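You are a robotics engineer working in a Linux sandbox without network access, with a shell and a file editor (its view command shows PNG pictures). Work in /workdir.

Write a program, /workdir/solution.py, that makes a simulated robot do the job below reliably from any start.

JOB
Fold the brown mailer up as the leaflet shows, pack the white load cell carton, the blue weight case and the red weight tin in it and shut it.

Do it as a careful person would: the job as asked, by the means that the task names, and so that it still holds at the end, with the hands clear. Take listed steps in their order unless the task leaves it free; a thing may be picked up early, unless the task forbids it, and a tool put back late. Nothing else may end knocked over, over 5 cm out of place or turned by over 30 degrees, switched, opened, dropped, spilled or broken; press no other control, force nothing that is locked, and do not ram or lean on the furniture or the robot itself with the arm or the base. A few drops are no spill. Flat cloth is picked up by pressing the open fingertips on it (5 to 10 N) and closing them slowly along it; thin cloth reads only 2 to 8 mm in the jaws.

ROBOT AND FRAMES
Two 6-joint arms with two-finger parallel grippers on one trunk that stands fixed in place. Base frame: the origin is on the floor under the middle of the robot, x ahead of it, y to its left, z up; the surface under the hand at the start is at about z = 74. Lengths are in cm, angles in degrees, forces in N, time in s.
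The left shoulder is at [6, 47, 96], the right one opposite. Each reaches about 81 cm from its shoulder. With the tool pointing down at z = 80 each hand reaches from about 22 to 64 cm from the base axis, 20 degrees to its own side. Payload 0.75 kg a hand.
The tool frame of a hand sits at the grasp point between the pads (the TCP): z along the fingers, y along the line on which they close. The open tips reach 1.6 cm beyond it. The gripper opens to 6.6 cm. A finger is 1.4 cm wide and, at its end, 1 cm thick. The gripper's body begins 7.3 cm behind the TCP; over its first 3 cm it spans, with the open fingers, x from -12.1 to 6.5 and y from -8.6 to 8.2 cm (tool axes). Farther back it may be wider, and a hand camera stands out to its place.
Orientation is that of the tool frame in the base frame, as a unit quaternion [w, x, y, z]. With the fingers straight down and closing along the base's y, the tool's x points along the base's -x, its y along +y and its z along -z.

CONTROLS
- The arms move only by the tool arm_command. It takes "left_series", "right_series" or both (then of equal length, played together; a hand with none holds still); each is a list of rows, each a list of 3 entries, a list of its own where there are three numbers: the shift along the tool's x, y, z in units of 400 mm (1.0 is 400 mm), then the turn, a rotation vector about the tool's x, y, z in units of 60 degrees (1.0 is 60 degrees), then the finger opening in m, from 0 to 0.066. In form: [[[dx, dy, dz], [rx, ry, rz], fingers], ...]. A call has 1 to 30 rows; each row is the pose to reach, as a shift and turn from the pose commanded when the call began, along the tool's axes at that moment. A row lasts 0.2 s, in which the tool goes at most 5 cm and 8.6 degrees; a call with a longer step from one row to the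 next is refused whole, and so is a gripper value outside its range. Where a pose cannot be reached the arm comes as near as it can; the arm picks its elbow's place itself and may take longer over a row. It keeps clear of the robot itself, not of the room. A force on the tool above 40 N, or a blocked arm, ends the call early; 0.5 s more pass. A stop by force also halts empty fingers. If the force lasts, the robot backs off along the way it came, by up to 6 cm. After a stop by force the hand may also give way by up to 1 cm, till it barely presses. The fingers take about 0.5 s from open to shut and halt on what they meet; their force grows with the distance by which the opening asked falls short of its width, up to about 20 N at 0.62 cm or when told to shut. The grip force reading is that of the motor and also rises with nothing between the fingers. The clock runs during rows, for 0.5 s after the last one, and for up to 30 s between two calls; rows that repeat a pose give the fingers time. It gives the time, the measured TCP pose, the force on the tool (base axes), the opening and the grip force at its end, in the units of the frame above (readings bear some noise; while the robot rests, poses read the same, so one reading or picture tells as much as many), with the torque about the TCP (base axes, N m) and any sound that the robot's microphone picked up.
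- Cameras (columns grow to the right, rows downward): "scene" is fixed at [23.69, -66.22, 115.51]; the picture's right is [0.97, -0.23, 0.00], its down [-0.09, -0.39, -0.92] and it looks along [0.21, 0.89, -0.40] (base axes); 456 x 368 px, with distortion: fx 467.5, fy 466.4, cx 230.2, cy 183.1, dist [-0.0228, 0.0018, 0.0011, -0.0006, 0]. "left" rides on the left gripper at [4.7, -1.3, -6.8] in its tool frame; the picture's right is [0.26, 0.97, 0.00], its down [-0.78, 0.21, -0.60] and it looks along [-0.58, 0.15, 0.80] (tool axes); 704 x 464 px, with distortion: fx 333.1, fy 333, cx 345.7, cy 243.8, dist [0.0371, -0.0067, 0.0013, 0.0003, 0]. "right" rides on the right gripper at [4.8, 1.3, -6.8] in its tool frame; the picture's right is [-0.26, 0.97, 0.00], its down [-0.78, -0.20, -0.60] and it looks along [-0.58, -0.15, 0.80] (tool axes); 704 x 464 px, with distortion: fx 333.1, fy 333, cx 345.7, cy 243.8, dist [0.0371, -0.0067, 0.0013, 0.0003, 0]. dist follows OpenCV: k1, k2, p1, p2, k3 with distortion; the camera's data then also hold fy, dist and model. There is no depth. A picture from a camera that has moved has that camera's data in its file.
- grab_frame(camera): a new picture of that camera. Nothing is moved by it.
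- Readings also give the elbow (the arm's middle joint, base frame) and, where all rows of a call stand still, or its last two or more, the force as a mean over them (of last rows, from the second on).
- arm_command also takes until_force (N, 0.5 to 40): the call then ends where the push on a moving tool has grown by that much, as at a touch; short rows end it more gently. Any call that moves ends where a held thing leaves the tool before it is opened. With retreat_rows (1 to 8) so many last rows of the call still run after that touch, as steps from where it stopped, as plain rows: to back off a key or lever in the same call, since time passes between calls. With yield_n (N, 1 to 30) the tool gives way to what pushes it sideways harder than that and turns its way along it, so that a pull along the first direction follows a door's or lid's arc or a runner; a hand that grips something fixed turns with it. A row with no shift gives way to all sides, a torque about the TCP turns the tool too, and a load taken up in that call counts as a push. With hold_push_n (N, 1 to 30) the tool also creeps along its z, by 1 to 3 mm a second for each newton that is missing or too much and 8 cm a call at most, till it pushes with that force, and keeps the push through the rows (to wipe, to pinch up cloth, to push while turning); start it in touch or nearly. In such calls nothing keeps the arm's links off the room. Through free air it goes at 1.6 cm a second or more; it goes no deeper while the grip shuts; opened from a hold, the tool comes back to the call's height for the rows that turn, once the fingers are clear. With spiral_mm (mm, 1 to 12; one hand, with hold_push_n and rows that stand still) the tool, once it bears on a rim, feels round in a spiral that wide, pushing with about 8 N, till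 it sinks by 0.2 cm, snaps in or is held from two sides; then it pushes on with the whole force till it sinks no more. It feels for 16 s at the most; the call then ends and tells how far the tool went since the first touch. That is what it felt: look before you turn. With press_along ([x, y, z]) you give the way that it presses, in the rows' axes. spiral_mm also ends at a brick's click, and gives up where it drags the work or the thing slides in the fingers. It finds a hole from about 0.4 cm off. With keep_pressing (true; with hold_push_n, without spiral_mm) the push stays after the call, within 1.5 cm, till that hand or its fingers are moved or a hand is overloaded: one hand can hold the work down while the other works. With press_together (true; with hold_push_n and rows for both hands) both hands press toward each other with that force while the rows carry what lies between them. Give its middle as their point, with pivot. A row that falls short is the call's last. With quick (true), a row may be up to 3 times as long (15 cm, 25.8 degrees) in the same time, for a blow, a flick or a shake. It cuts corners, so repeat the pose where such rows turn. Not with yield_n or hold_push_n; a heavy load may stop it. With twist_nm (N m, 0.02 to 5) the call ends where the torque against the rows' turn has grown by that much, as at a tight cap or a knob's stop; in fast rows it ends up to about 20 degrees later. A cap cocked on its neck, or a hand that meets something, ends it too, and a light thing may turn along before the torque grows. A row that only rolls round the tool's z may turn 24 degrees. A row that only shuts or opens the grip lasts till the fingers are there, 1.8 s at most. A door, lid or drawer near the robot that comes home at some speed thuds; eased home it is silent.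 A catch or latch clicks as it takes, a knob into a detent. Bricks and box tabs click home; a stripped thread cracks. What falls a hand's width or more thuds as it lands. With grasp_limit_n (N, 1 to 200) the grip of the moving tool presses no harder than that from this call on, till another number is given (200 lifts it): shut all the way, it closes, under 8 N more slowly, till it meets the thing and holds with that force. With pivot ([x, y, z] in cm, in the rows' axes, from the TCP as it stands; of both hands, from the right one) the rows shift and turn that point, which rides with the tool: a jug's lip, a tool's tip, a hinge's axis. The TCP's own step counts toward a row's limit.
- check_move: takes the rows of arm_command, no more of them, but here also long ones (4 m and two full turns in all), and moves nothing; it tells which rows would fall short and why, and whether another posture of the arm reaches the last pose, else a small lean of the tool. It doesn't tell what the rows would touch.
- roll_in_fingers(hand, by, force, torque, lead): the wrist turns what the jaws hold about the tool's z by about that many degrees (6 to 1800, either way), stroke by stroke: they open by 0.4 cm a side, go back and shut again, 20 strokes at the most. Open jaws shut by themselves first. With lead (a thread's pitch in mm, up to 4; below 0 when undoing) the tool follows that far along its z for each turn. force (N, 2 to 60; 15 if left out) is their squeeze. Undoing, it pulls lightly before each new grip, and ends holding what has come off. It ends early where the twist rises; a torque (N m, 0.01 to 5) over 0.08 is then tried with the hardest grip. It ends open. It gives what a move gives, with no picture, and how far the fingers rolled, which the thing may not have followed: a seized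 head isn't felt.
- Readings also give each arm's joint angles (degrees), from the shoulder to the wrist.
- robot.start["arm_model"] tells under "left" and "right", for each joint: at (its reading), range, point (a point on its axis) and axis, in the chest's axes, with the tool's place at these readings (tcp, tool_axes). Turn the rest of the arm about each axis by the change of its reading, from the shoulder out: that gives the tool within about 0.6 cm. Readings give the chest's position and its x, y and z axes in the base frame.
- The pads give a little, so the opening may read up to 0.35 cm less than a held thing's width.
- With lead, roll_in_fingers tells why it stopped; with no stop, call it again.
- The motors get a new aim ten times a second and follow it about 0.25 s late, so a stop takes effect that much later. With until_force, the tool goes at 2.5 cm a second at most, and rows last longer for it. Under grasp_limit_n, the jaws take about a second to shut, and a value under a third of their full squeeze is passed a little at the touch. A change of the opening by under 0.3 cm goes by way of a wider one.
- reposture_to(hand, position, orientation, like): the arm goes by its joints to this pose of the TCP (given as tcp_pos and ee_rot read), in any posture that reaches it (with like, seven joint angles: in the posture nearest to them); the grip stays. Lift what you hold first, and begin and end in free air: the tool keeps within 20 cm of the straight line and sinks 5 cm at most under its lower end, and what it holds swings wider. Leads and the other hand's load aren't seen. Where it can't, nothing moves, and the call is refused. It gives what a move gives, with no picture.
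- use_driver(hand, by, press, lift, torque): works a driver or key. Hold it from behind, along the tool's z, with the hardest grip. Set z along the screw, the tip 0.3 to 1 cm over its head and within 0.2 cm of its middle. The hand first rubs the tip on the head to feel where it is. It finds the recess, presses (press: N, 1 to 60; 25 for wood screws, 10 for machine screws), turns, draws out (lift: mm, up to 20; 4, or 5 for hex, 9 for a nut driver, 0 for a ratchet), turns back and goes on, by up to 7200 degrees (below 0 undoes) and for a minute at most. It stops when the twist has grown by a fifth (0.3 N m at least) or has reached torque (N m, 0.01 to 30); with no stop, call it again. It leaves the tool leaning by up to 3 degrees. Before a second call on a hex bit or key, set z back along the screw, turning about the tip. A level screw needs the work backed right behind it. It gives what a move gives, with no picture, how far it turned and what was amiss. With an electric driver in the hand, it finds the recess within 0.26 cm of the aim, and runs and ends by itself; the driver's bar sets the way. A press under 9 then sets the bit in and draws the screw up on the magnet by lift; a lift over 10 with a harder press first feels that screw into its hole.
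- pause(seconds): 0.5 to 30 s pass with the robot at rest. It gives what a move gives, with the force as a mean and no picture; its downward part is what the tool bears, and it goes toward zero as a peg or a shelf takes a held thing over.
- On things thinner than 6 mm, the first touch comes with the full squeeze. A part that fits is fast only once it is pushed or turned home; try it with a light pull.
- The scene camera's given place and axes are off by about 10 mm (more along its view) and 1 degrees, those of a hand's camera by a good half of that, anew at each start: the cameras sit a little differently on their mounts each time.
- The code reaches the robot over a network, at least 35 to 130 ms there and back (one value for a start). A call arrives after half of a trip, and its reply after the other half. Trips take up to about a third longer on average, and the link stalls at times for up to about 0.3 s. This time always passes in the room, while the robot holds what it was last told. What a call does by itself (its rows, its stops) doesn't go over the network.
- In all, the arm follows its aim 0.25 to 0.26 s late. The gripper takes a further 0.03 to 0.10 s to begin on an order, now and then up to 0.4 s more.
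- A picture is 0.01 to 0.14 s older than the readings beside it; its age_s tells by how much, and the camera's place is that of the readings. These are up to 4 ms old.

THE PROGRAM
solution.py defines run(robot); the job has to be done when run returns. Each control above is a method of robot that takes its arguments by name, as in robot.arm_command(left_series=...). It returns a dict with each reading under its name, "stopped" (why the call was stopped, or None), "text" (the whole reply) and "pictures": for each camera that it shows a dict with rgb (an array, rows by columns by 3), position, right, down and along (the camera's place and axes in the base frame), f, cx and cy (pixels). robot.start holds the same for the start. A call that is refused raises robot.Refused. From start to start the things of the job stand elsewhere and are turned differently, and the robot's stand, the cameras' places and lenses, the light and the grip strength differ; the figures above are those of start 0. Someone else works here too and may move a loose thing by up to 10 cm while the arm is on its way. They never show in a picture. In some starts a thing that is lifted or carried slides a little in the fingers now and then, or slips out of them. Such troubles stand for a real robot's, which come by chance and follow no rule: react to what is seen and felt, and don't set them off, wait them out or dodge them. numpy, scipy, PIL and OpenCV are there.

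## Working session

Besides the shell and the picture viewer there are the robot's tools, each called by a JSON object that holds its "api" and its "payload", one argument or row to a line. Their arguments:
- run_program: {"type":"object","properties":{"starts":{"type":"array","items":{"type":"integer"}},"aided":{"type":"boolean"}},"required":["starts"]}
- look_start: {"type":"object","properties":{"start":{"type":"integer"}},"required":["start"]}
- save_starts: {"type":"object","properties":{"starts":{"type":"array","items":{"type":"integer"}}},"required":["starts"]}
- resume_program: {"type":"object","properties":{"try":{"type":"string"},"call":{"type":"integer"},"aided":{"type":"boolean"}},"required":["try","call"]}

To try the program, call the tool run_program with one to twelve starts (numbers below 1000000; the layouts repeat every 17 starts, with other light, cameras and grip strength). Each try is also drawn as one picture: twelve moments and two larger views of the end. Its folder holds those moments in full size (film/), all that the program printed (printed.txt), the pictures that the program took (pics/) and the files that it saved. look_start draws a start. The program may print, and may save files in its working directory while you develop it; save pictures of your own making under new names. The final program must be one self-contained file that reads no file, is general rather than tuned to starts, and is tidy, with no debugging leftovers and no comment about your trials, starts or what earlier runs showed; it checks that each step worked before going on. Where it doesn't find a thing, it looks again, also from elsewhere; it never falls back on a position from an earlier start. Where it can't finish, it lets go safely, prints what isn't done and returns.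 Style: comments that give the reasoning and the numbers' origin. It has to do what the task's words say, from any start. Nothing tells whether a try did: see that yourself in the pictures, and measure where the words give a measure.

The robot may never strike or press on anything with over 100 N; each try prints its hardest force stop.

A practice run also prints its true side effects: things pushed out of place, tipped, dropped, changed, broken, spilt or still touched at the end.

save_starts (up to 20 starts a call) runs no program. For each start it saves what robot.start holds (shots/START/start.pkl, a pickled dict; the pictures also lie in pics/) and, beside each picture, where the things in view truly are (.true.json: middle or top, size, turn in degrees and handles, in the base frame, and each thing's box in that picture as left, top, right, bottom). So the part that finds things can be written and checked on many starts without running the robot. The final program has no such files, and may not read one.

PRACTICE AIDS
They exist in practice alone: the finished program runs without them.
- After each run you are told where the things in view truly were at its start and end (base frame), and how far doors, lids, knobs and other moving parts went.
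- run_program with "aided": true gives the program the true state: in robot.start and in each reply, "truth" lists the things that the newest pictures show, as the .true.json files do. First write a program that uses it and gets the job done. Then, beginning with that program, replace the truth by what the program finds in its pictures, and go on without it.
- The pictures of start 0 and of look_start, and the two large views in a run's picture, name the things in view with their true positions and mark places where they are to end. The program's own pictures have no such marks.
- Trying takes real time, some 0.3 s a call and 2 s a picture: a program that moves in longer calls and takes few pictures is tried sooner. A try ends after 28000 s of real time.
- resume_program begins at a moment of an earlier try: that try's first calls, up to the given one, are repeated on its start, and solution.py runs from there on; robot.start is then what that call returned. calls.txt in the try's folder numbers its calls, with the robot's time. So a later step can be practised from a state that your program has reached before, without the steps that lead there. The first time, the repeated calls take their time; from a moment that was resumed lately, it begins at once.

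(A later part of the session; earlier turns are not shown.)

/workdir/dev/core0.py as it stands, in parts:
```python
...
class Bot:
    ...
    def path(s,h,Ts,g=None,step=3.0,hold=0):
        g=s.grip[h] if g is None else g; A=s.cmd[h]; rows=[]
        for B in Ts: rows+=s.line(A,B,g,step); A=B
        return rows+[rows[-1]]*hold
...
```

View /tmp/a.png

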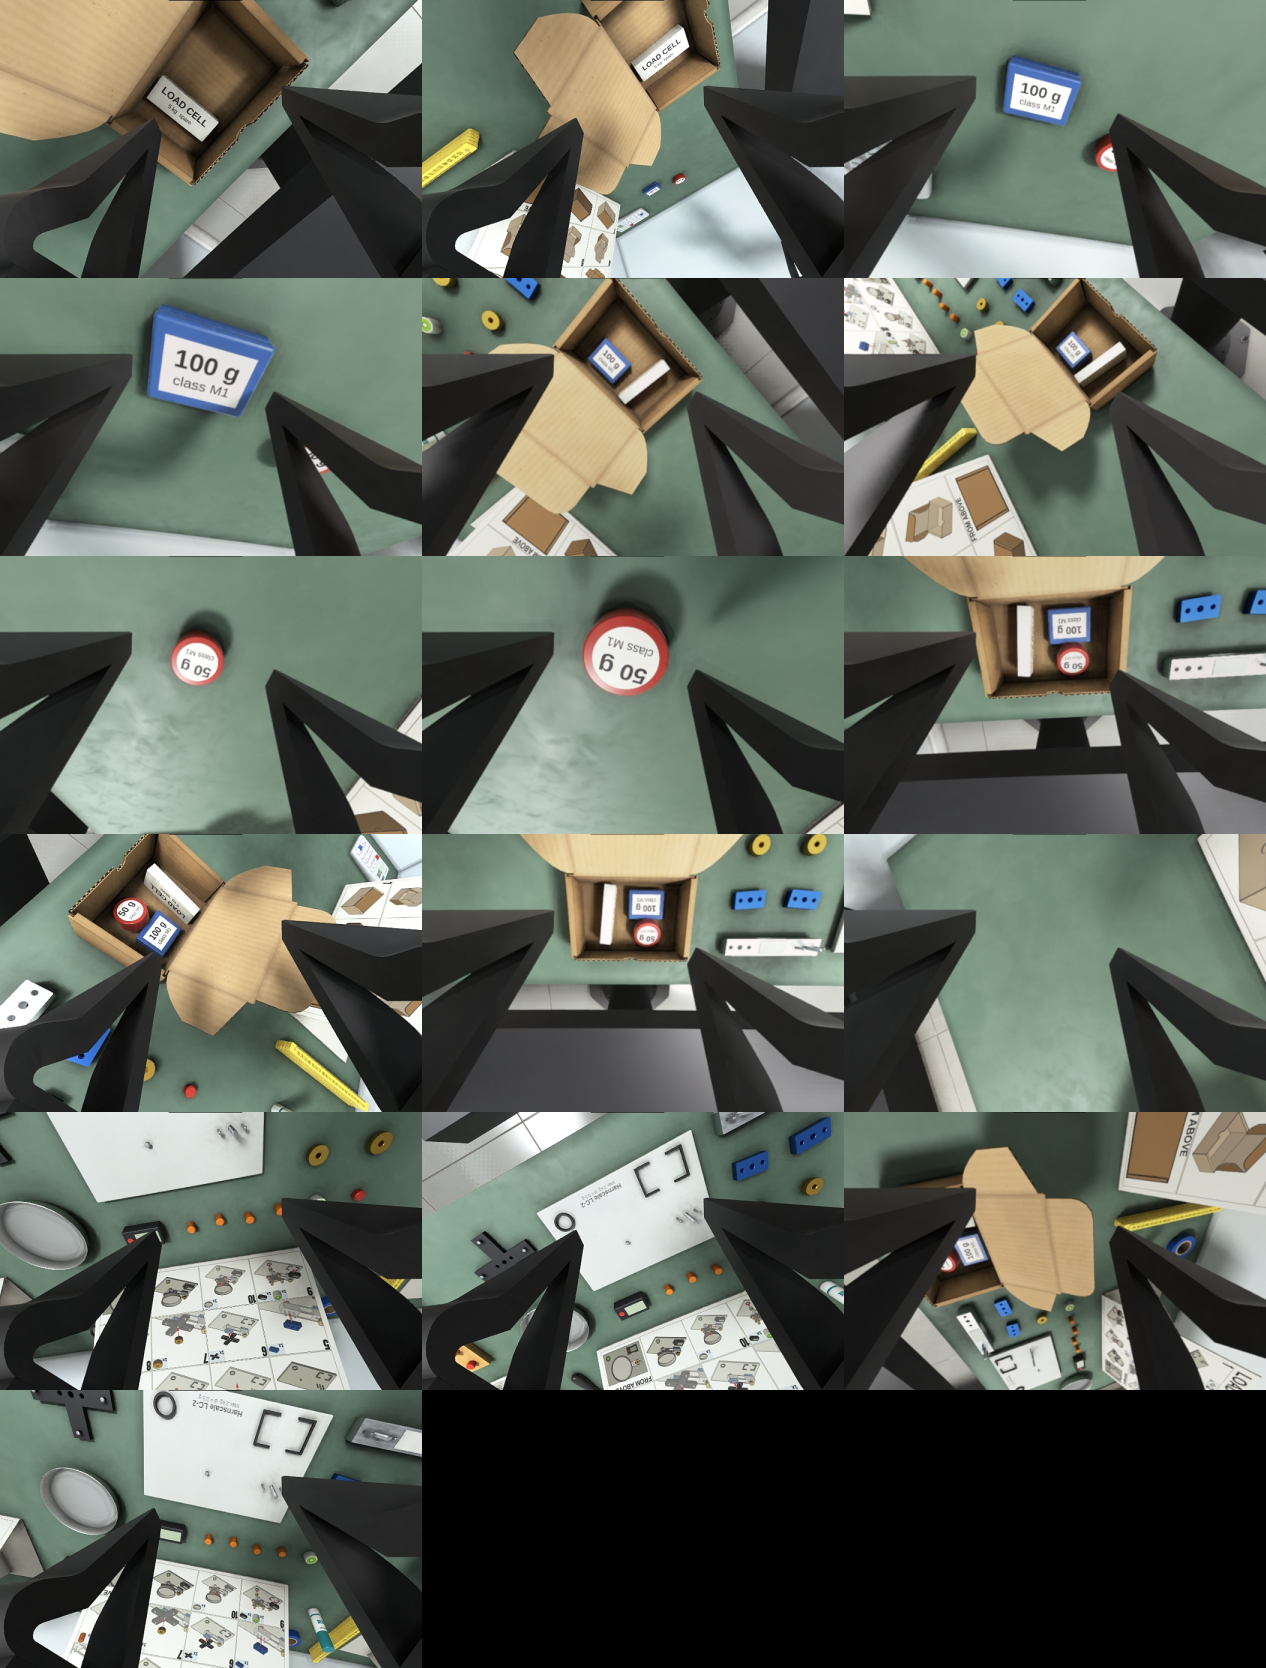

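View /tmp/b.png

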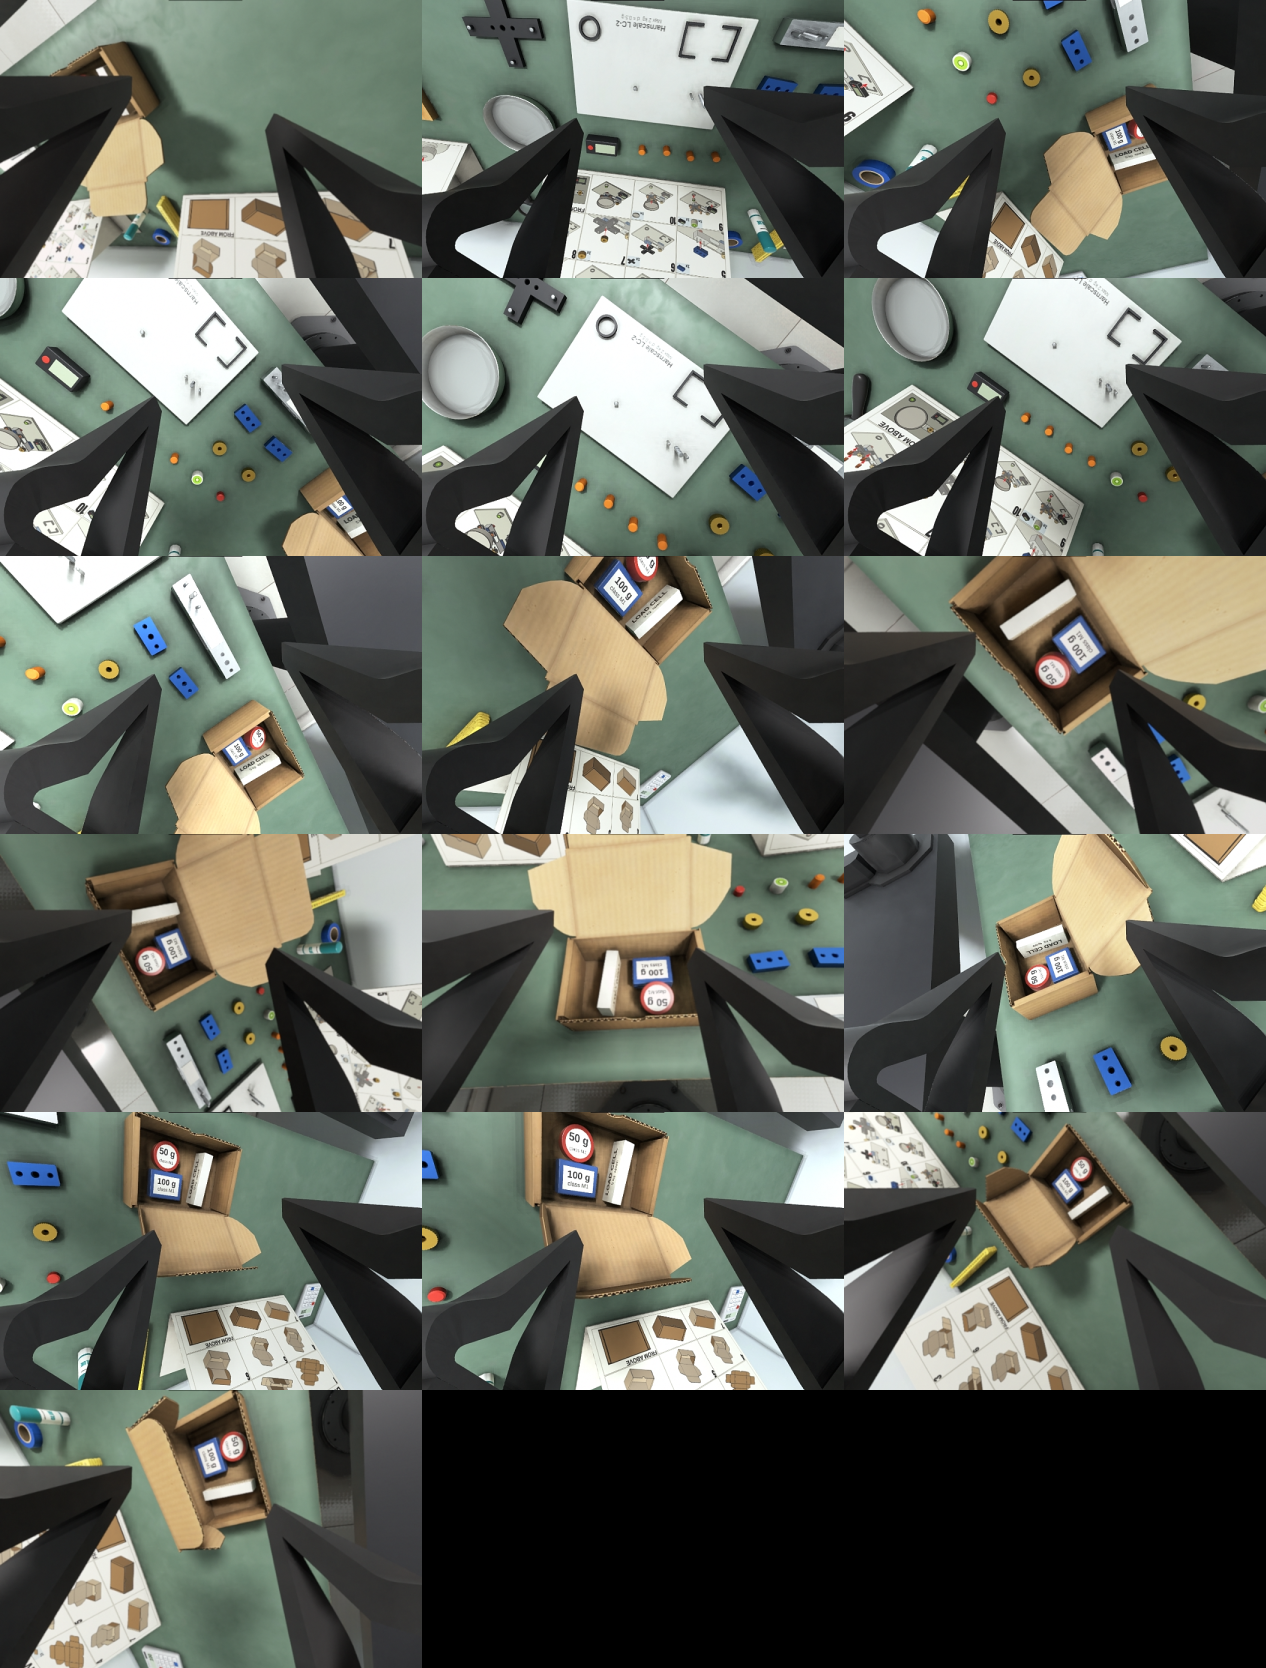

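```bash
cd /workdir; cat src/70_carry.py; grep -n "Item(" src/*.py; sed -n 520,550p runs/098_start222/calls.txt | cut -c1-260
```

```text
# ---------------------------------------------------------------------------------------------- carrying

# Where the mailer is worked on: short of the table's far side while it is flat, then clear of the near edge,
# then where both hands reach into it and round its lid, and last where the left hand reaches behind it.
WORK, FOLD, PACK, SHUT = vec(35.8, 7, 0), vec(41.5, 6.5, 0), vec(33.7, -0.5, 0), vec(35.8, 3, 5)
TURNING_ROOM = vec(0, 3, 0)  # the blank's corners swing 2.5 beyond its sides, so it is turned away from the loose parts
MIDDLE = vec(36, -3)  # both hands reach this spot with ease
LOCKED_WALL = {hand: {f'{hand} {part}': angle for part, angle in (
    ('outer', 90), ('top', 82), ('inner', 97), ('front ear', 90), ('back ear', 90))} for hand in HANDS}
OPEN_BOX = {'front': 85, 'back': 85, 'lid': -48, **LOCKED_WALL['left'], **LOCKED_WALL['right']}


class Carrier(Worker):
    """Picks the items up and puts them down."""

    def find(self, item):
        """Look where it was last seen, then wherever it is likeliest to be: within the 10 cm that someone may have
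        moved it, or else anywhere on the table, but hardly where a picture has shown bare mat or card.

        The box's walls hide what lies in it from any camera that is not straight above it.
        """
        cells, spot = self.table.cells, MIDDLE
        odds = 1.0 * (cells[..., 0] > self.table.edge) * (abs(cells) < (61, 56)).all(-1)
        if item.place is not None:
            spot = item.place[:2]
            odds += 60 * (cells[..., 0] > self.table.edge) * (np.linalg.norm(cells - spot, axis=-1) < 12)
        for _ in range(16):
            boxed = self.mailer.angles['front'] > 45 and np.linalg.norm(spot - self.mailer.place[:2]) < 8
            view = self.glance(self.mailer.place if boxed else spot, distances=(26, 38), tilt=4 if boxed else 25)
            if self.spot(item, view):
                return
            odds *= 1 - 0.95 * view.level(np.maximum(view.mat, view.card / 2), Table.LOW, Table.HIGH, 1)
            odds[np.linalg.norm(cells - spot, axis=-1) < 6] *= 0.4
            spot = cells.reshape(-1, 2)[ndimage.gaussian_filter(odds, 4, mode='constant').argmax()]
        item.place = None
        raise Snag(f'the {item.name} is nowhere to be seen')

    def spot(self, item, view):
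        """Locate the item in one view, on the table or on the floor of the box."""
        self.table.carve(view)
        item.level = 0.0
        if not item.locate([view]):
            return False
        if (abs(apply(inv(self.mailer.pose), np.r_[item.place[:2], 0])[:2]) < (5.5, 8)).all():
            item.level = CARD
            item.locate([view])
        self.table.vacate(item.points())
        return True

    def packed(self, item, slack):
        """Whether it lies between the walls, at most slack into where the tuck flap and the wings will come down."""
        if item.place is None:
            return False
        return (abs(apply(inv(self.mailer.pose), item.points())[:, :2] - (0.35, 0)) < vec(5.3, 7.5) + slack).all()

    def room(self, hand, items, poses, opening):
        """The hand's clearance as it comes down to each of the poses, these items apart."""
        q = self.arm[hand].joints(np.vstack([shift(0, 0, up) @ poses for up in (0, 3.5, 7)]))
        return self.space(hand, opening, without=items).clearance(q, ['table']).reshape(3, -1).min(0)

    def plan_carry(self, item, targets, costs, grips, least_room):
        """The hand, grip and target (a pose of the item) that leave most room at least cost, or None."""
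        plans = []
        for hand in HANDS:
            at_pick = self.room(hand, [item], item.pose() @ [grip.pose for grip in grips], item.opening)
            merit = np.minimum(at_pick, 1.5) - [grip.lean / 50 + grip.width / 4 + grip.skew / 15 for grip in grips]
            enough = len(plans) + 12
            for k in [k for k in np.argsort(-merit) if at_pick[k] > -0.1][:40]:
                at_put = self.room(hand, [item], targets @ grips[k].pose, grips[k].width + 0.6)
                turning = abs(self.arm[hand].joints(targets @ grips[k].pose)
                              - self.arm[hand].joints(item.pose() @ grips[k].pose))[:, 5]
                total = merit[k] + np.minimum(at_put, 1.5) + np.minimum(at_put, 0) - costs - turning / 400
                total[at_put < least_room] = -np.inf
                if total.max() > -np.inf:
                    plans.append((total.max(), hand, grips[k], targets[total.argmax()]))
                if len(plans) == enough:
                    break
        return max(plans, key=lambda plan: plan[0])[1:] if plans else None

    def packing_room(self, item, poses):
        """The room that a hand will have to take the item from each of the poses, beside the open box, and pack it."""
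        mailer, self.mailer = self.mailer, Mailer(PACK)
        self.mailer.angles.update(OPEN_BOX)
        slot = self.mailer.at((*item.slot[:2], CARD), turn(EZ * item.slot[2]))
        grips = np.array([grip.pose for grip in item.grips(18) if grip.width == item.packed_by])
        rooms = [np.full(len(poses), -9.0)]
        for hand in HANDS:
            at_put = np.max([self.room(hand, self.items, slot @ twist((0, 0, spin, 0, 0, 0)) @ grips,
                                       item.packed_by + 0.6) for spin in (0, 180)], 0)
            usable = grips[at_put > -0.2]
            rooms += [self.room(hand, [item], poses @ grip, item.opening)
                      for grip in usable[::max(1, len(usable) // 9)]]
        self.mailer = mailer
        return np.max(rooms, 0)

    def holds(self, hand, grip):
        slack = 0.4 + grip.skew / 20  # askew, the pads may stay on their edges; they give by up to 0.35
        return grip.width - 0.7 < self.width(hand) < grip.width + slack

    def hover(self, hand, item, grip):
        """Look closely from above, where the arm's errors are the same as at the grip, and stop just over the item."""
        expected, T = item.pose(), item.pose() @ grip.pose
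        perches = [shift(0, 0, up) @ T @ shift(back, 0, 0) for up in (8, 11, 14) for back in (3, 1, 0)]
        room = self.space(hand, 6.6).clearance(self.arm[hand].joints(np.array(perches)))
        self.fly(hand, perches[np.minimum(room, 1.5).argmax()], 6.6)
        if not self.spot(item, self.picture(hand)):
            self.find(item)
            self.stand_by(OTHER[hand])
        item.place[2] = min((item.place[2] + turn for turn in item.headings) if len(item.headings) == 2 else
                            [heading_of(expected)], key=lambda heading: abs(wrap(heading - heading_of(expected))))
        if gap(expected, item.pose())[0] > 1.2 or gap(expected, item.pose())[1] > 10:
            raise Snag(f'the {item.name} has moved')
        T = item.pose() @ grip.pose
        if gap(self.aim(hand), T)[0] > 16:
            self.fly(hand, shift(0, 0, 8) @ T)
        self.move(hand, shift(0, 0, 7) @ T, shift(0, 0, 2.3) @ T, grip=item.opening, rest=1, free=True)

    def pick(self, hand, item, grip):
        self.hover(hand, item, grip)
        if not item.covers_mat(self.picture(hand)):  # it may have been moved while the hand came down
            self.rise(hand, 6)
            self.hover(hand, item, grip)
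        self.move(hand, item.pose() @ grip.pose, pace=0.8, rest=1)
        self.jaws(hand, 0)
        if not self.holds(hand, grip):
            self.jaws(hand, item.opening)
            raise Snag(f'the fingers missed the {item.name}')

    def carry(self, item, hand, grip, target):
        self.pick(hand, item, grip)
        T, item.place = target @ grip.pose, None
        try:
            kept = (self.rise(hand, 8 if item.level else 3, 1.2) and self.holds(hand, grip)
                    and self.fly(hand, shift(0, 0, 7.5 if target[2, 3] > TABLE else 3) @ T, 0, item.cargo(grip), 2.5)
                    and self.holds(hand, grip) and self.move(hand, shift(0, 0, 0.6) @ T, pace=1.2, rest=1, free=True)
                    and self.move(hand, T, pace=0.3, rest=1))
        finally:
            under = self.tip(hand) @ inv(grip.pose)
            item.place, item.level = vec(*under[:2, 3], heading_of(under)), target[2, 3] - TABLE
        self.jaws(hand, max(grip.width, self.width(hand)) + 0.6)
        self.rise(hand, 8 if item.level else 5)
        if not kept:
            print(f'The {item.name} slipped out of the fingers; looking for it.')

    def rake(self, item):
        """Set the shut fingertips down behind a thing that no grip reaches, and slide it to where one does."""
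        view, rim, plans = self.glance(item.place), apply(item.pose(), item.prism()), []
        self.stand_by(*HANDS)
        taken = cKDTree(np.vstack([self.clutter(item), self.mailer.points()])[:, :2])
        grips = item.pose() @ [grip.pose for grip in item.grips(36)]
        for hand, ahead, length in itertools.product(HANDS, np.c_[BEARINGS, np.zeros(len(BEARINGS))], (8, 12)):
            swept = (rim + steps(ahead, (length - 1) * ahead, length)[:, None])[..., :2]
            if ahead[0] > 0 or taken.query(swept)[0].min() < 0.7 or swept[..., 0].min() < self.table.edge + 1:
                continue
            inward = math.degrees(math.atan2(47 * SIDE[hand] - item.place[1], 6 - item.place[0]))
            turns = [tool(inward + yaw, lean, inward) for yaw in (0, 180) for lean in range(24, 53, 7)]
            starts = np.array([pose(vec(*item.place[:2], TABLE + support(R, EZ) + 0.4) - behind * ahead, R)
                               for behind in np.arange(3, 8, 0.5) for R in turns])
            way = shift(*length * ahead)
            room = np.minimum(self.room(hand, [], starts, 0), self.room(hand, [item], way @ starts, 0))
            # The map of the table ends short of the leaflet, so the picture has to show mat under the fingertips.
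            footing = (starts[:, None, :3, 3] + 1.3 * np.c_[BEARINGS, BEARINGS[:, 0]]) * (1, 1, 0) + TABLE * EZ
            room[sample(view.mat, view.project(footing)).mean(1) < 0.9] = 0
            ease = max(self.room(picker, [item], way @ grips, item.opening).max() for picker in HANDS)
            plans += [(min(ease, 1.5) - gap(start, item.pose())[0] - length / 20, hand, start, way)
                      for start in starts[room > 0.2] if ease > 0.3]
        if not plans:
            raise Snag(f'no hand gets at the {item.name}')
        _, hand, start, way = max(plans, key=lambda plan: plan[0])
        self.fly(hand, shift(0, 0, 6) @ start, 0)
        self.move(hand, start, pace=0.8, rest=1)
        item.place[:2] += 0.8 * way[:2, 3]
        self.move(hand, way @ start, pace=0.6, rest=1)
        clear = blend(way @ start, start, 0.1)
        self.move(hand, clear, shift(0, 0, 6) @ clear, pace=1)

    def free_places(self, item, reserved, apart):
        """Poses of the item clear of the reserved points and that far from all else, and the room they have to spare."""
        taken, barred = cKDTree(self.clutter(item)[:, :2]), cKDTree(reserved[:, :2])
        spots = np.array(list(itertools.product(np.arange(self.table.edge + 4, 60, 1.5), np.arange(-44, 57, 1.5))))
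        spots = spots[(np.hypot(spots[:, 0] - 6, abs(spots[:, 1]) - 47) < 57) & (taken.query(spots)[0] > item.width / 2)
                      & (barred.query(spots)[0] > item.width / 2)]
        poses = np.array([flat_pose(*spot, heading) for spot in spots for heading in range(0, 360, 30)]).reshape(-1, 4, 4)
        rims = (item.prism()[:36] @ poses[:, :3, :3].transpose(0, 2, 1) + poses[:, None, :3, 3])[..., :2]
        room = np.minimum.reduce([taken.query(rims)[0] - apart, barred.query(rims)[0] - 1.5,
                                  rims[..., 0] - self.table.edge - 1]).min(1)
        return poses[room > 0], np.minimum(room[room > 0], 2)

    def plan_parking(self, item, reserved, near, weight, apart, least_ease):
        """A carry to a free place; each cm from near costs weight. Ease is the room for packing it from there."""
        targets, room = self.free_places(item, reserved, apart)
        costs = np.linalg.norm(targets[:, :2, 3] - near, axis=1) * weight - room
        order = np.argsort(costs)
        order = np.r_[order[:100], order[100::max(1, len(order) // 200)]]
        if len(order) and least_ease is not None:
            ease = self.packing_room(item, targets[order])
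            costs[order] -= 2 * np.clip(ease, -1, 1.2)
            order = order[ease > least_ease]
        return len(order) and self.plan_carry(item, targets[order], costs[order], item.grips(48, (0, 14, -14, 28, -28)),
                                              0.4 * (apart - 0.7))

    def park(self, item, reserved, may_rake=True):
        """Put the item down clear of the reserved points, where it will be easy to pick up.

        Where the hand that reaches it reaches no roomy place, it hands the item on by way of the middle, once.
        A tight place, at which a finger might brush a neighbour, is the last resort.
        """
        self.stand_by(*HANDS)
        plan = self.plan_parking(item, reserved, item.place[:2], 0.04, 2.0, 0.6)
        if not plan and item not in self.relayed and np.linalg.norm(item.place[:2] - MIDDLE) > 8:
            plan = self.plan_parking(item, self.mailer.points(), MIDDLE, 0.25, 1.5, None)
            self.relayed += [item] * bool(plan)
        plan = plan or self.plan_parking(item, reserved, item.place[:2], 0.04, 0.7, -np.inf)
        if plan:
            self.carry(item, *plan)
        elif may_rake and not item.level:
            self.rake(item)
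            self.find(item)
            self.park(item, reserved, False)
        else:
            raise Snag(f'there is no way to move the {item.name} aside')

    def pack(self, item):
        """Put it in its slot, or as near to it as the others allow. Far things are first brought nearer."""
        self.stand_by(*HANDS)
        x, y, heading = item.slot
        others = [other.points() for other in self.items if other is not item and self.packed(other, 1)]
        taken = cKDTree(np.vstack([(0, 0, 0), *others])[:, :2])
        targets, costs = [], []
        for dx, dy in itertools.product((0, -0.3, 0.3, -0.7, 0.7), (0, -0.3, 0.3, -0.7, 0.7)):
            T = self.mailer.at((x + dx, y + dy, CARD), turn(EZ * heading))
            rim = apply(T, item.prism())
            extent = abs(apply(inv(self.mailer.pose), rim)[:, :2] - (0.2, 0)).max(0)
            room = min(taken.query(rim[:, :2])[0].min(), *(vec(5.05, 7.3) - extent))
            if room > 0.1:
                targets += [T @ pose((0, 0, 0), turn(EZ * spin)) for spin in item.headings]
                costs += [2.5 * math.hypot(dx, dy) - 3 * min(room, 0.35)] * len(item.headings)
        if not targets:
            raise Snag(f'there is no room in the box for the {item.name}')
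        # A finger may brush a wall: the box is light and gives way.
        plan = self.plan_carry(item, np.array(targets), np.array(costs), item.grips(24), -0.45)
        if plan:
            self.carry(item, *plan)
        else:
            self.park(item, np.vstack([self.mailer.points(), apply(self.mailer.pose, cover(BEARINGS * 14, [0]))]))
src/60_worker.py:17:        self.items = [Item('white load cell carton', 'white', 8.8, 3.4, 0.05, (0.4, 3.55, 0)),
src/60_worker.py:18:                      Item('blue weight case', 'blue', 5.6, 4.4, 0.5, (2.6, -2.5, 90)),
src/60_worker.py:19:                      Item('red weight tin', 'red', 4.4, 4.4, 2.2, (-2.3, -2.7, 0))]
520 1093.9 s grab_frame
521 1095.7 s arm_command
522 1095.8 s grab_frame
523 1097.5 s arm_command
524 1101.3 s arm_command
525 1101.3 s grab_frame
526 1105.1 s arm_command
527 1106.4 s arm_command
528 1106.5 s grab_frame
529 1107.8 s arm_command
530 1110.4 s arm_command
531 1110.5 s grab_frame
532 1112.9 s arm_command
533 1112.9 s grab_frame
534 1115.2 s arm_command
535 1116.5 s arm_command
536 1116.6 s grab_frame
537 1118.0 s arm_command
538 1122.2 s arm_command
539 1122.3 s grab_frame
540 1126.7 s arm_command
541 1128.2 s arm_command
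542 1128.2 s grab_frame
543 1129.9 s arm_command
544 1130.0 s grab_frame
545 1131.8 s arm_command
546 1131.9 s grab_frame
547 1134.0 s arm_command
548 1134.0 s grab_frame
549 1135.7 s arm_command
550 1135.8 s grab_frame
```

```bash
cd /workdir; P=runs/098_start222/pics; python - <<'E'
import cv2,numpy as np
P='runs/098_start222/pics/'
ims=[cv2.imread(P+n+'.png') for n in ('526_right','528_right','545_left','563_left')]
cv2.imwrite('/tmp/a.png',np.vstack([np.hstack(ims[:2]),np.hstack(ims[2:])]))
E
cat src/60_worker.py
```

```text
# ---------------------------------------------------------------------------------------------- moving and looking

STAND_BY = {hand: pose((33, 45 * SIDE[hand], 102), tool(-15 * SIDE[hand])) for hand in HANDS}
Hold = namedtuple('Hold', 'hand pose force tip')


class Worker(Hands):
    """Moves the hands about the table, and keeps track of what lies on it."""

    def __init__(self, robot):
        super().__init__(robot)
        self.rng = np.random.default_rng(0)
        self.table, self.mailer = Table(), None
        # Sizes as measured in pictures; the slots in the box leave room for the fingers and the lid's flaps.
        self.items = [Item('white load cell carton', 'white', 8.8, 3.4, 0.05, (0.4, 3.55, 0)),
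                      Item('blue weight case', 'blue', 5.6, 4.4, 0.5, (2.6, -2.5, 90)),
                      Item('red weight tin', 'red', 4.4, 4.4, 2.2, (-2.3, -2.7, 0))]
        self.outcomes = [{}]  # what may have become of the creases since the last look, the likeliest first
        self.slack = dict.fromkeys(CREASES, 0.01)  # how far each crease may move while others are worked
        self.mounts, self.sightings, self.rests = {}, [], []
        self.relayed = []  # items that have been handed from one side of the table to the other
        self.held = None  # the hand that keeps the mailer from sliding
        self.rolled = None  # the side whose inner wall has last been rolled down into the box

    def clutter(self, *without):
        """Points on all that stands on the table but the mailer and these items."""
        return np.vstack([self.table.points()]
                         + [item.points() for item in self.items if item.place is not None and item not in without])

    def space(self, hand, grip=None, changes=None, cargo=(), without=()):
        points = [self.clutter(*without)]
        if self.mailer:
            points += [self.mailer.points(outcome) for outcome in ([changes] if changes else self.outcomes)]
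        grip = self.arm[hand].grip if grip is None else grip
        return Space(self.arm[hand], self.arm[OTHER[hand]], np.vstack(points), self.table.end, grip, cargo)

    def fly(self, hand, T, grip=None, cargo=(), pace=3.5):
        """Go to T through free air; the jaws take their new opening on the way."""
        self.release(hand)
        if hand in self.unsure:
            self.anchor(hand)
        arm = self.arm[hand]
        grip = arm.grip if grip is None else grip
        space = self.space(hand, max(grip, arm.grip, self.width(hand)), cargo=cargo)
        corners = space.route(arm.joints(T), self.rng, 2.0) or space.route(arm.joints(T), self.rng, 1.0)
        if corners is None:
            raise Snag(f'the {hand} hand has no clear way')
        path = np.vstack([space.stride(a, b, pace) for a, b in zip(corners, corners[1:])])
        arm.bias *= 0.5
        return self.play({hand: [Row(P, grip) for P in arm.place(path)] + [Row(T, grip)]}, free=True)

    def stand_by(self, *hands):
        for hand in hands:
            if gap(self.aim(hand), STAND_BY[hand])[0] > 1:
                self.fly(hand, STAND_BY[hand])

    def rise(self, hand, height, pace=1.5):
        return self.move(hand, shift(0, 0, height) @ self.aim(hand), pace=pace)

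    def roomiest(self, hand, options, stages):
        """The option that leaves the hand's body most room; a stage is (an option's pose, grip, changed creases).

        A joint that leaps from one stage to the next shows that the wrist comes straight in between.
        """
        q = np.array([self.arm[hand].joints(np.array([pose_of(option) for option in options])) for pose_of, *_ in stages])
        rooms = [self.space(hand, grip, changes).clearance(postures, ('table', 'things'))
                 for postures, (_, grip, changes) in zip(q, stages)]
        return options[np.minimum(np.min([*rooms, 4 - abs(np.diff(q, axis=0)).max((0, 2)) / 20], 0), 2.5).argmax()]

    def touch(self, hand, T, force):
        """Lower the fingertips on a level surface expected at T and press. Returns the pose at which they rest."""
        self.move(hand, shift(0, 0, 0.7) @ T, rest=1, free=True)
        for _ in range(3):
            # 3 N sink a free hand by a third of a cm or so; one that stays higher has met the surface.
            self.move(hand, T, pace=0.3, rest=1, load=-3 * EZ)
            above = self.tip(hand)[2, 3] - T[2, 3]
            T = shift(0, 0, above) @ T
            if above > 0.6:
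                raise Snag(f'something lies under the {hand} hand')
            if above > -0.12:
                break
        # The last bit of the way has to lead down, or the joints' friction would be allowed for the wrong way.
        self.arm[hand].q = self.arm[hand].joints(shift(0, 0, 0.2) @ T)
        self.move(hand, T, pace=0.1, rest=2, load=-force * EZ)
        return T

    def hold(self, hand, spot, R, force, *names, leeway=2.0):
        """Press the mailer on the table at that spot and see how it lies now, unless the hand already presses near it."""
        T = self.mailer.at((*spot, CARD + support(R, EZ)), R)
        if not (self.held and self.held.hand == hand and np.less(gap(self.held.pose, T), (leeway, 10)).all()):
            self.release(*HANDS)
            if self.space(hand, 0).clearance(self.arm[hand].joints(shift(0, 0, 5) @ T))[0] < 2:
                self.stand_by(OTHER[hand])
            self.fly(hand, shift(0, 0, 5) @ T, 0)
            self.held = Hold(hand, self.touch(hand, T, force), force, self.tip(hand)[:3, 3])
            self.confirm(*names)
        self.held = self.held._replace(force=force)

    def release(self, *hands):
        if self.held and self.held.hand in hands:
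            hand, self.held = self.held.hand, None
            if self.width(hand) > 0.5:
                self.jaws(hand, 2.5)
            self.move(hand, self.aim(hand) @ shift(0, 0, -1.5), self.aim(hand) @ shift(0, 0, -7), pace=1.5)

    def picture(self, hand):
        view = View(self.robot.grab_frame(camera=hand)['pictures'][hand], self.arm[hand])
        view.grip = self.width(hand)
        return view

    def viewpoints(self, hand, target, distances, tilt, count=600):
        """Postures with room round them from which the camera sees the target just above the fingertips."""
        arm = self.arm[hand]
        sight = unit(arm.mount[:3, :3] @ vec(0, -0.3, 1))
        aiming = turn(unit(np.cross(sight, EZ)) * math.degrees(math.acos(sight[2])))
        poses = []
        for yaw, lean, towards, distance in self.rng.uniform((-180, 0, -180, distances[0]),
                                                             (180, 1, 180, distances[1]), (count, 4)):
            R = tool(yaw, tilt * math.sqrt(lean), towards)
            poses.append(pose(target - distance * R[:, 2], R @ aiming) @ shift(*-arm.mount[:3, 3]))
        q = arm.joints(np.array(poses))
        q = q[self.space(hand, 6.6).clearance(q) > 2.5]
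        return q[np.argsort(abs(q - arm.q).max(1))]

    def view_from(self, hand, q):
        self.fly(hand, self.arm[hand].place(q), 6.6)
        return self.picture(hand)

    def glance(self, spot, hands=HANDS, distances=(34, 42), tilt=25):
        """A view of that spot on the table, steeply from above if an arm can get there."""
        for steepness in (tilt, tilt + 15, tilt + 30):
            for hand in sorted(hands, key=lambda hand: -SIDE[hand] * spot[1]):
                self.stand_by(OTHER[hand])
                postures = self.viewpoints(hand, vec(*spot[:2], TABLE), distances, steepness)
                if len(postures):
                    return self.view_from(hand, postures[0])
        raise Snag('no camera gets a view of that spot')

    def best_view(self, hands, doubt, wanted):
        """The view that promises to tell the outcomes apart and to bring the doubts closest to what is wanted."""
        guess, choices = Mailer(self.mailer.place), []
        states = [self.mailer.guess(self.outcomes[0]) - doubt * k * (np.arange(len(doubt)) > 2) for k in (0, 1)]
        shapes = [face_corners(self.mailer.frames(outcome)) for outcome in self.outcomes]
        guess.state = states[0]
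        centre = (guess.points().min(0) + guess.points().max(0)) / 2
        for hand in hands:
            arm, other = self.arm[hand], self.arm[OTHER[hand]]
            # A lid that is nearly shut sticks out of the box's outline only when seen from low down.
            postures = self.viewpoints(hand, centre, (26, 38), 75 if guess.angles['lid'] > 80 else 50)
            for q in postures[:90:3]:
                def showing(uv):
                    behind = eye.ground(uv)[:, 0]  # the card shows against the mat only
                    return (sample(hidden, uv) == 0) & (behind > self.table.edge) & (behind < FAR_LIMIT)

                eye = Eye(self.lens, self.size, arm.place(q) @ arm.mount)
                hidden = sum(eye.shadow(centres[0], radii) for centres, radii in
                             (arm_balls(arm, q, 6.6), arm_balls(other, other.q, other.grip)))
                cost = abs(q - arm.q).max() / 150
                for guess.state in states:
                    uv, _, by_state, by_camera = silhouette(eye, guess)
                    rows = np.c_[by_state, by_camera][showing(uv)]
                    cost += np.log1p((doubts(rows.T @ rows / 3 ** 2, doubt) / wanted) ** 2).sum() / 2
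                likeliest, *others = (eye.paint(shape, FACE_SPLITS, 4) for shape in shapes)
                for mask in others:  # 40 of these pixels make some 5 square cm, which is enough to tell
                    cost += 2.5 * math.exp(-showing(np.argwhere(mask != likeliest)[:, ::-1] * 4.0).sum() / 40)
                choices.append((cost, hand, q))
        if not choices:
            raise Snag('no camera gets a view of the mailer')
        return self.view_from(*min(choices, key=lambda choice: choice[0])[1:])

    def look(self, *names):
        """Find where the mailer lies and which outcome came about; the named creases are wanted to 4 degrees."""
        mailer, views = self.mailer, []
        hands = [OTHER[self.held.hand]] if self.held else HANDS
        moved = {name for outcome in self.outcomes for name in outcome}
        self.slack.update(dict.fromkeys(moved, 4.0))
        spread = np.r_[1.0, 1.0, 3.0, [12.0 if name in moved else self.slack[name] for name in CREASES]]
        wanted = np.r_[0.2, 0.2, 0.8, [5.0 if name in names else 14.0 for name in CREASES]]
        guesses, doubt = [mailer.guess(outcome) for outcome in self.outcomes], spread
        for _ in range(4):
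            views.append(self.best_view(hands, doubt, wanted))
            doubt, share = recognise(mailer, views, guesses, spread)
            if share < 0.66:  # someone has moved it, or a flap is not where it was
                mailer.state = guesses[0]
                regain(mailer, views)
                spread = np.r_[1.5, 1.5, 5.0, np.maximum(spread[3:], np.where(spread[3:] > 1, 12, 2))]
                doubt, share = recognise(mailer, views, [np.r_[mailer.place, g[3:]] for g in guesses], spread)
            if share < 0.66:
                doubt = spread
            elif (doubt <= wanted).all():
                break
        if share < 0.5:
            mailer.state = guesses[0]
            raise Snag('the mailer cannot be made out')
        self.outcomes = [{}]
        return views

    def confirm(self, *names):
        """Look once more just before acting: someone may have moved the mailer while the arms were on their way."""
        before = self.mailer.pose
        self.look(*names)
        distance, angle = gap(before, self.mailer.pose)
        if distance > 1.5 or angle > 6:
            raise Snag('the mailer has moved')

    def sight(self, view):
        """Note where the camera stood relative to the flat blank, whose outline serves as a calibration target."""
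        camera, blank = self.arm[view.hand].place(view.q) @ self.arm[view.hand].mount, Mailer(self.mailer.place)
        for searched in (False, True):
            view.camera = camera
            if searched:
                blank.place = vec(*find_blank(view)[0])
            information, share = fit_outline(blank, [view], blank.state, np.full(len(blank.state), 1e-3),
                                             vec(4, 4, 4, 2, 2, 2), (30, 20, 12, 8, 5, 3, 3))
            if share > 0.6:
                # Once an arm is roughly calibrated, a blank that shows far from its place has been moved.
                seen = camera @ inv(view.camera) @ blank.pose
                if gap(seen, self.mailer.pose)[0] > 2 and sum(s.hand == view.hand for s in self.sightings) > 2:
                    self.rests.append(vec(*seen[:2, 3], heading_of(seen)))
                floor = np.diag(vec(0.1, 0.1, 0.1, 0.05, 0.05, 0.05) ** 2)
                root = np.linalg.cholesky(np.linalg.inv(np.linalg.inv(information[-6:, -6:] + 0.05 * np.eye(6)) + floor)).T
                self.sightings.append(Sighting(view.hand, view.q, inv(blank.pose) @ view.camera, root, len(self.rests) - 1))
                return

    def gauge(self, count):
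        """Calibrate both arms from count views each of the flat blank, from postures as unlike as may be."""
        self.rests.append(self.mailer.place)
        views = []
        for hand in HANDS:
            self.stand_by(OTHER[hand])
            wanted = len(self.sightings) + count
            for _ in range(2 * count):
                postures = self.viewpoints(hand, apply(self.mailer.pose, BLANK_CENTRE), (27, 38), 50)
                if len(self.sightings) == wanted or not len(postures):
                    break
                earlier = [seen.q for seen in self.sightings + views if seen.hand == hand] or [self.arm[hand].q]
                novelty = cdist(postures, earlier, 'seuclidean', V=vec(1, 1, 1, 4, 2, 12)).min(1)
                travel = abs(postures - self.arm[hand].q).max(1)
                views.append(self.view_from(hand, postures[(novelty - travel / 4).argmax()]))
                self.sight(views[-1])
                self.recalibrate()
        return views

    def recalibrate(self):
        while self.sightings:
            misfits, rests = calibrate(self.arm, self.mounts, self.sightings, self.rests)
            if misfits.max() < 7:  # true sightings miss by 1 to 3 standard deviations
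                self.rests, self.mailer.place = rests, rests[-1]
                return
            del self.sightings[misfits.argmax()]

    def survey(self):
        """Find the blank, calibrate the arms on it, and map the table."""
        spots = {'left': [(42, 22), (46, 45)], 'right': [(45, -12), (31, -10), (32, -30), (44, -38), (54, -28)]}
        views = [self.glance(spot, [hand]) for hand in HANDS for spot in spots[hand]]
        self.lens, self.size = views[0].lens, views[0].size
        for hand in HANDS:
            self.mounts[hand] = fit_mount([view for view in views if view.hand == hand])
            self.arm[hand].mount = MOUNT[hand] @ twist(self.mounts[hand][0])
        for view in views:
            place, score = find_blank(view)
            if score > 0.3:
                break
        else:
            raise Snag('no flat blank in sight')
        self.mailer = Mailer(place)
        views += self.gauge(6)
        for view in views:
            view.camera = self.arm[view.hand].place(view.q) @ self.arm[view.hand].mount
            self.table.carve(view)
        for thing in [item for item in self.items if item.locate(views)] + [self.mailer]:
            self.table.vacate(thing.points())
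```

View /tmp/a.png

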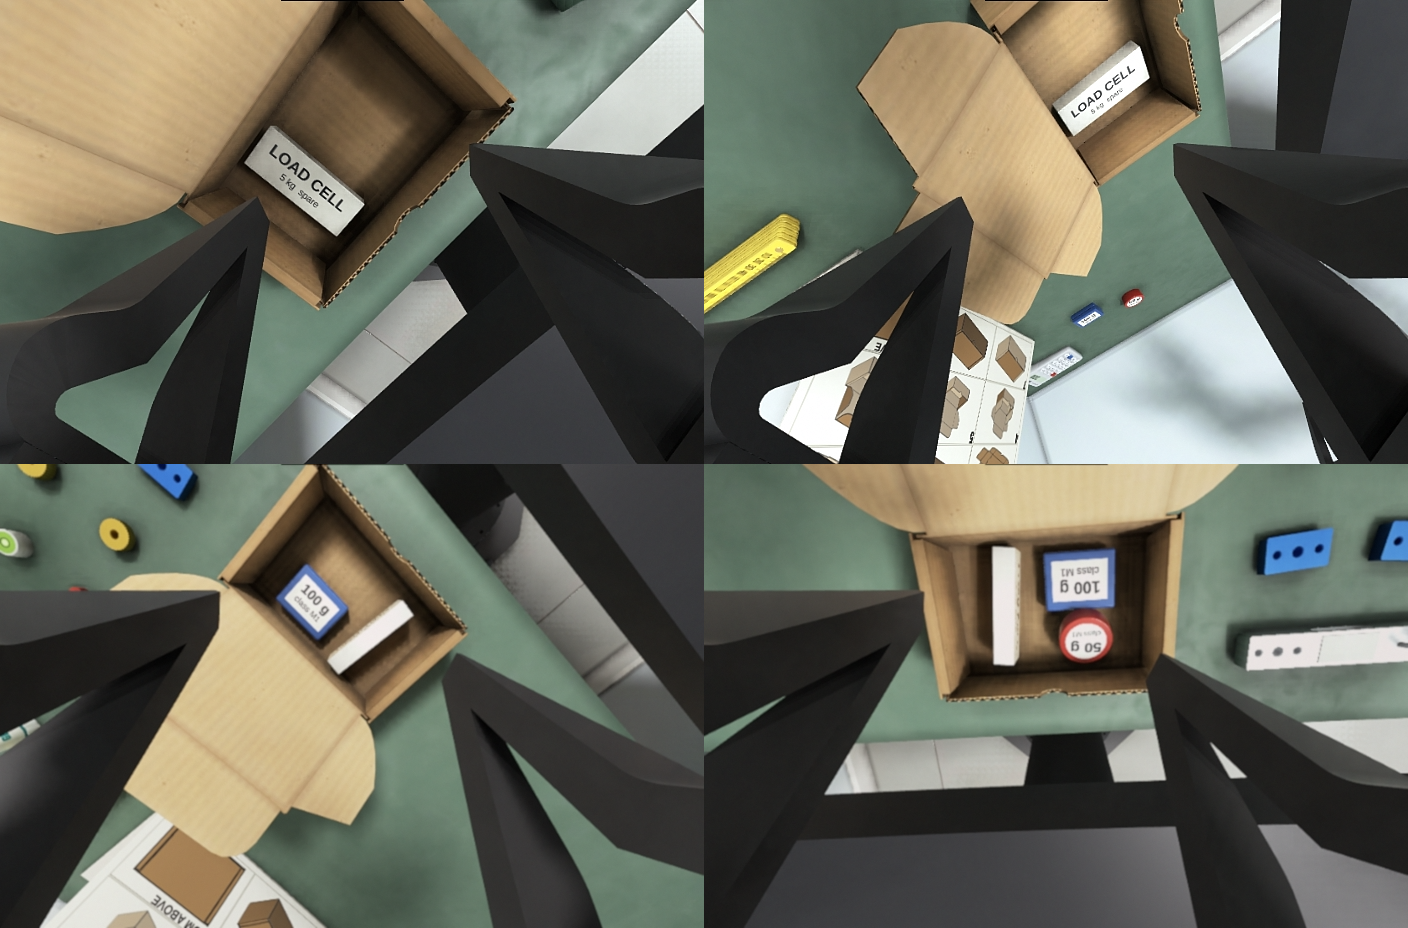

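```bash
cd /workdir; cat > dev/contents.py <<'E'
import sys,glob,cv2,numpy as np,os
out=sys.argv[1]; tiles=[]
for b in sys.argv[2:]:
  for d in sorted(glob.glob(f'runs/{b}_start*')):
    fs=sorted(f for f in glob.glob(d+'/pics/*.png') if 'scene' not in f)
    fs.sort(key=lambda f:int(os.path.basename(f).split('_')[0]))
    best=None
    for f in fs[-22:]:
        im=cv2.imread(f); h=cv2.cvtColor(im,cv2.COLOR_BGR2HSV)
        def blob(m):
            m=cv2.morphologyEx(m.astype(np.uint8),cv2.MORPH_CLOSE,np.ones((5,5)))
            cs=cv2.findContours(m,cv2.RETR_EXTERNAL,cv2.CHAIN_APPROX_SIMPLE)[0]
            return [(cv2.contourArea(cv2.convexHull(c)),c[:,0].mean(0)) for c in cs if len(c)>8]
        R=blob(((h[...,0]<5)|(h[...,0]>172))&(h[...,1]>130)&(h[...,2]>50)); B=blob((h[...,0]>100)&(h[...,0]<125)&(h[...,1]>110)&(h[...,2]>40))
        for a,p in R:
            for b2,q in B:
                if a>500 and b2>500 and np.linalg.norm(p-q)<2.2*np.sqrt(b2):
                    s=min(a,b2,3000)+min(p[1],q[1],120)*5
                    if best is None or s>best[0]: best=(s,f,(p+q)/2,np.sqrt(b2))
    if best is None: t=np.zeros((240,240,3),np.uint8)
    else:
        im=cv2.imread(best[1]); r=int(best[3]*2.6); c=best[2].astype(int)+300
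        im=cv2.copyMakeBorder(im,300,300,300,300,0); r=min(r,290)
        t=cv2.resize(im[c[1]-r:c[1]+r,c[0]-r:c[0]+r],(240,240),interpolation=cv2.INTER_AREA)
    cv2.putText(t,d.split('start')[1],(3,20),0,0.7,(0,0,255),2); tiles.append(t)
while len(tiles)%6: tiles.append(np.zeros((240,240,3),np.uint8))
cv2.imwrite(out,np.vstack([np.hstack(tiles[i:i+6]) for i in range(0,len(tiles),6)]))
E
python dev/contents.py /tmp/a.png 095 098; cat src/40_space.py | head -120; grep -n "ITEM_HEIGHT" src/*.py | grep -v 55_table
```

```text
# ---------------------------------------------------------------------------------------------- free space

# Rows of x, y, z and radius in the tips' frame: balls that cover one finger (y from its pad), and the rest
# of the hand: the jaws' rail, the block that reaches to x = -11.7, the camera and the wrist.
FINGER_BALLS = np.array([(0, 0.45, -0.6, 0.75)] + [(s * x, y, z, r) for s in (1, -1) for x, y, z, r in (
    (0.5, 0.5, -1.8, 0.7), (0.9, 0.75, -3.2, 0.9), (1.2, 1.05, -4.8, 1.15), (1.5, 1.25, -6.8, 1.45))])
BODY_BALLS = np.array([(-9.2, 0, -12.9, 3.1), (-5.5, 0, -13.2, 2.3), (5.0, 0, -9.8, 2.5)]
                      + [(x, y, -10.3, 2.1) for x in (-1.2, 1.2) for y in (-6, -3, 0, 3, 6)]
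                      + [(0, 0, z, 3.9) for z in (-14.5, -18, -21.6)])
FOREARM_RADIUS = 3.5
SELF_MARGIN = 2.0  # the robot itself refuses to come closer to its other arm or its stand
STAND_FRONT, STAND_TOP = 18.0, 83.0
FAR_LIMIT = 65.0  # the arms work short of the table's far side, where tall things such as the leaflet stand


def arm_balls(arm, q, grip, cargo=()):
    """The centres (postures, balls, 3) and radii of balls round the hand, its cargo and the forearm."""
    fingers = FINGER_BALLS + vec(0, grip / 2, 0, 0)
    balls = np.vstack([BODY_BALLS, fingers, fingers * vec(1, -1, 1, 1), *cargo])
    L = links(arm.hand, np.atleast_2d(q) + arm.offset)
    hand = balls[:, :3] @ L.tip[:, :3, :3].transpose(0, 2, 1) + L.tip[:, None, :3, 3]
    wrist, elbow = L.origins[:, 3:4], L.origins[:, 2:3]
    forearm = wrist + (elbow - wrist) * steps(0, 1, 7)[:, None]
    return apply(arm.base, np.concatenate([hand, forearm], 1)), np.r_[balls[:, 3], [FOREARM_RADIUS] * 7]


class Space:
    """The room that one arm has among the obstacles' points, beside the other arm and short of the wall at y = end."""

    def __init__(self, arm, other, points, end, grip, cargo=()):
        self.arm, self.end, self.grip, self.cargo = arm, end, grip, cargo
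        self.tree = cKDTree(np.vstack([points[points[:, 2] > TABLE + 0.45], (0, 0, 0)]))  # flat card counts as table
        centres, self.other_radii = arm_balls(other, other.q, other.grip)
        self.other_centres = centres[0]

    def clearance(self, q, touching=()):
        """The least clearance at each posture; three degrees from a joint's end count as one cm.

        touching names what the fingers are meant to meet: the 'table', 'things' or both.
        """
        centres, radii = arm_balls(self.arm, q, self.grip, self.cargo)
        x, y, z = np.moveaxis(centres, -1, 0)
        rooms = {'things': self.tree.query(centres, distance_upper_bound=9)[0] - CARD / 2, 'table': z - TABLE - CARD}
        for kind in touching:
            rooms[kind][:, len(BODY_BALLS):-7] = 9
        room = np.minimum(*rooms.values())
        other = cdist(centres.reshape(-1, 3), self.other_centres) - self.other_radii
        stand = np.hypot(np.maximum(x - STAND_FRONT, 0), np.maximum(z - STAND_TOP, 0))
        robot = np.minimum(other.min(1).reshape(x.shape), stand) - SELF_MARGIN
        far = FAR_LIMIT + (z - TABLE) / 4 - x
        far[:, len(BODY_BALLS):-7] += 8  # the fingers may follow an item that has been put there
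        room = np.minimum.reduce([room, robot, far, self.end - y]) - radii
        # With the wrist sharply bent, the hand's block can meet its own forearm.
        own = np.linalg.norm(centres[:, :1] - centres[:, -7:], axis=-1).min(1) - radii[0] - FOREARM_RADIUS
        # Its base and upper arm are taken as an upright post of 9 cm radius at the shoulder.
        post = np.hypot(x - 6, y - 47 * SIDE[self.arm.hand]) - 9 - SELF_MARGIN - radii
        return np.minimum.reduce([room.min(1), own, post[:, :-7].min(1), joint_margin(np.atleast_2d(q)) / 3])

    def stride(self, qa, qb, pace=3.5):
        """Postures from qa to qb by the joints, close enough to be rows."""
        tips = self.arm.place(np.vstack([qa, steps(qa, qb, 6)]))
        distance, angle = np.max([gap(A, B) for A, B in zip(tips, tips[1:])], 0) * 6
        return steps(qa, qb, math.ceil(max(distance / pace, angle / 7.2, 0.1)))

    def route(self, goal, rng, margin):
        """Corners of a clear way to the goal: the shortest through raised and random postures, or None."""
        ends = [self.arm.q, goal]
        nodes = list(ends)
        for q in ends:
            T = self.arm.place(q)
            nodes += [self.arm.joints(shift(0, 0, up) @ T @ shift(0, 0, -back))
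                      for up, back in ((4, 0), (9, 0), (16, 0), (0, 4), (4, 8))]
        for spread in (10, 20, 35):
            bases = np.array(nodes[:12])[rng.integers(12, size=(2, 150))]
            samples = bases[0] + (bases[1] - bases[0]) * rng.random((150, 1))
            samples += rng.normal(size=(150, 6)) * spread * vec(0.7, 0.7, 0.7, 1, 1, 1.3)
            nodes += list(samples[self.clearance(samples) > margin + 1][:30])
            # A leg may be as tight as its ends are: the way begins and ends close to the work.
            needs = np.minimum(self.clearance(np.array(nodes)) - 0.15, margin)
            cost = cdist(*[np.array(nodes) * vec(1, 1, 0.8, 0.4, 0.5, 0.4)] * 2) + 6
            cost *= 1 + (margin - np.minimum.outer(needs, needs)) / 2
            barred = np.flatnonzero(needs[2:] < 0.4 * margin) + 2
            cost[barred], cost[:, barred] = 0, 0
            checked = set()
            for _ in range(120):
                after = dijkstra(cost, indices=1, return_predecessors=True)[1]
                if after[0] < 0:
                    break
                chain = [0]
                while chain[-1] != 1:
                    chain.append(after[chain[-1]])
                for a, b in set(zip(chain, chain[1:])) - checked:
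                    leg = self.stride(nodes[a], nodes[b], 1.2)
                    done = np.linalg.norm(self.arm.place(leg)[:, :3, 3] - self.arm.place(
                        np.array([nodes[a], nodes[b]]))[:, None, :3, 3], axis=-1)
                    if (self.clearance(leg) < np.minimum((needs[[a, b], None] + done / 8).min(0), margin)).any():
                        cost[a, b] = cost[b, a] = 0
                        break
                    checked.add((a, b))
                else:
                    return [nodes[k] for k in chain]
        return None
```

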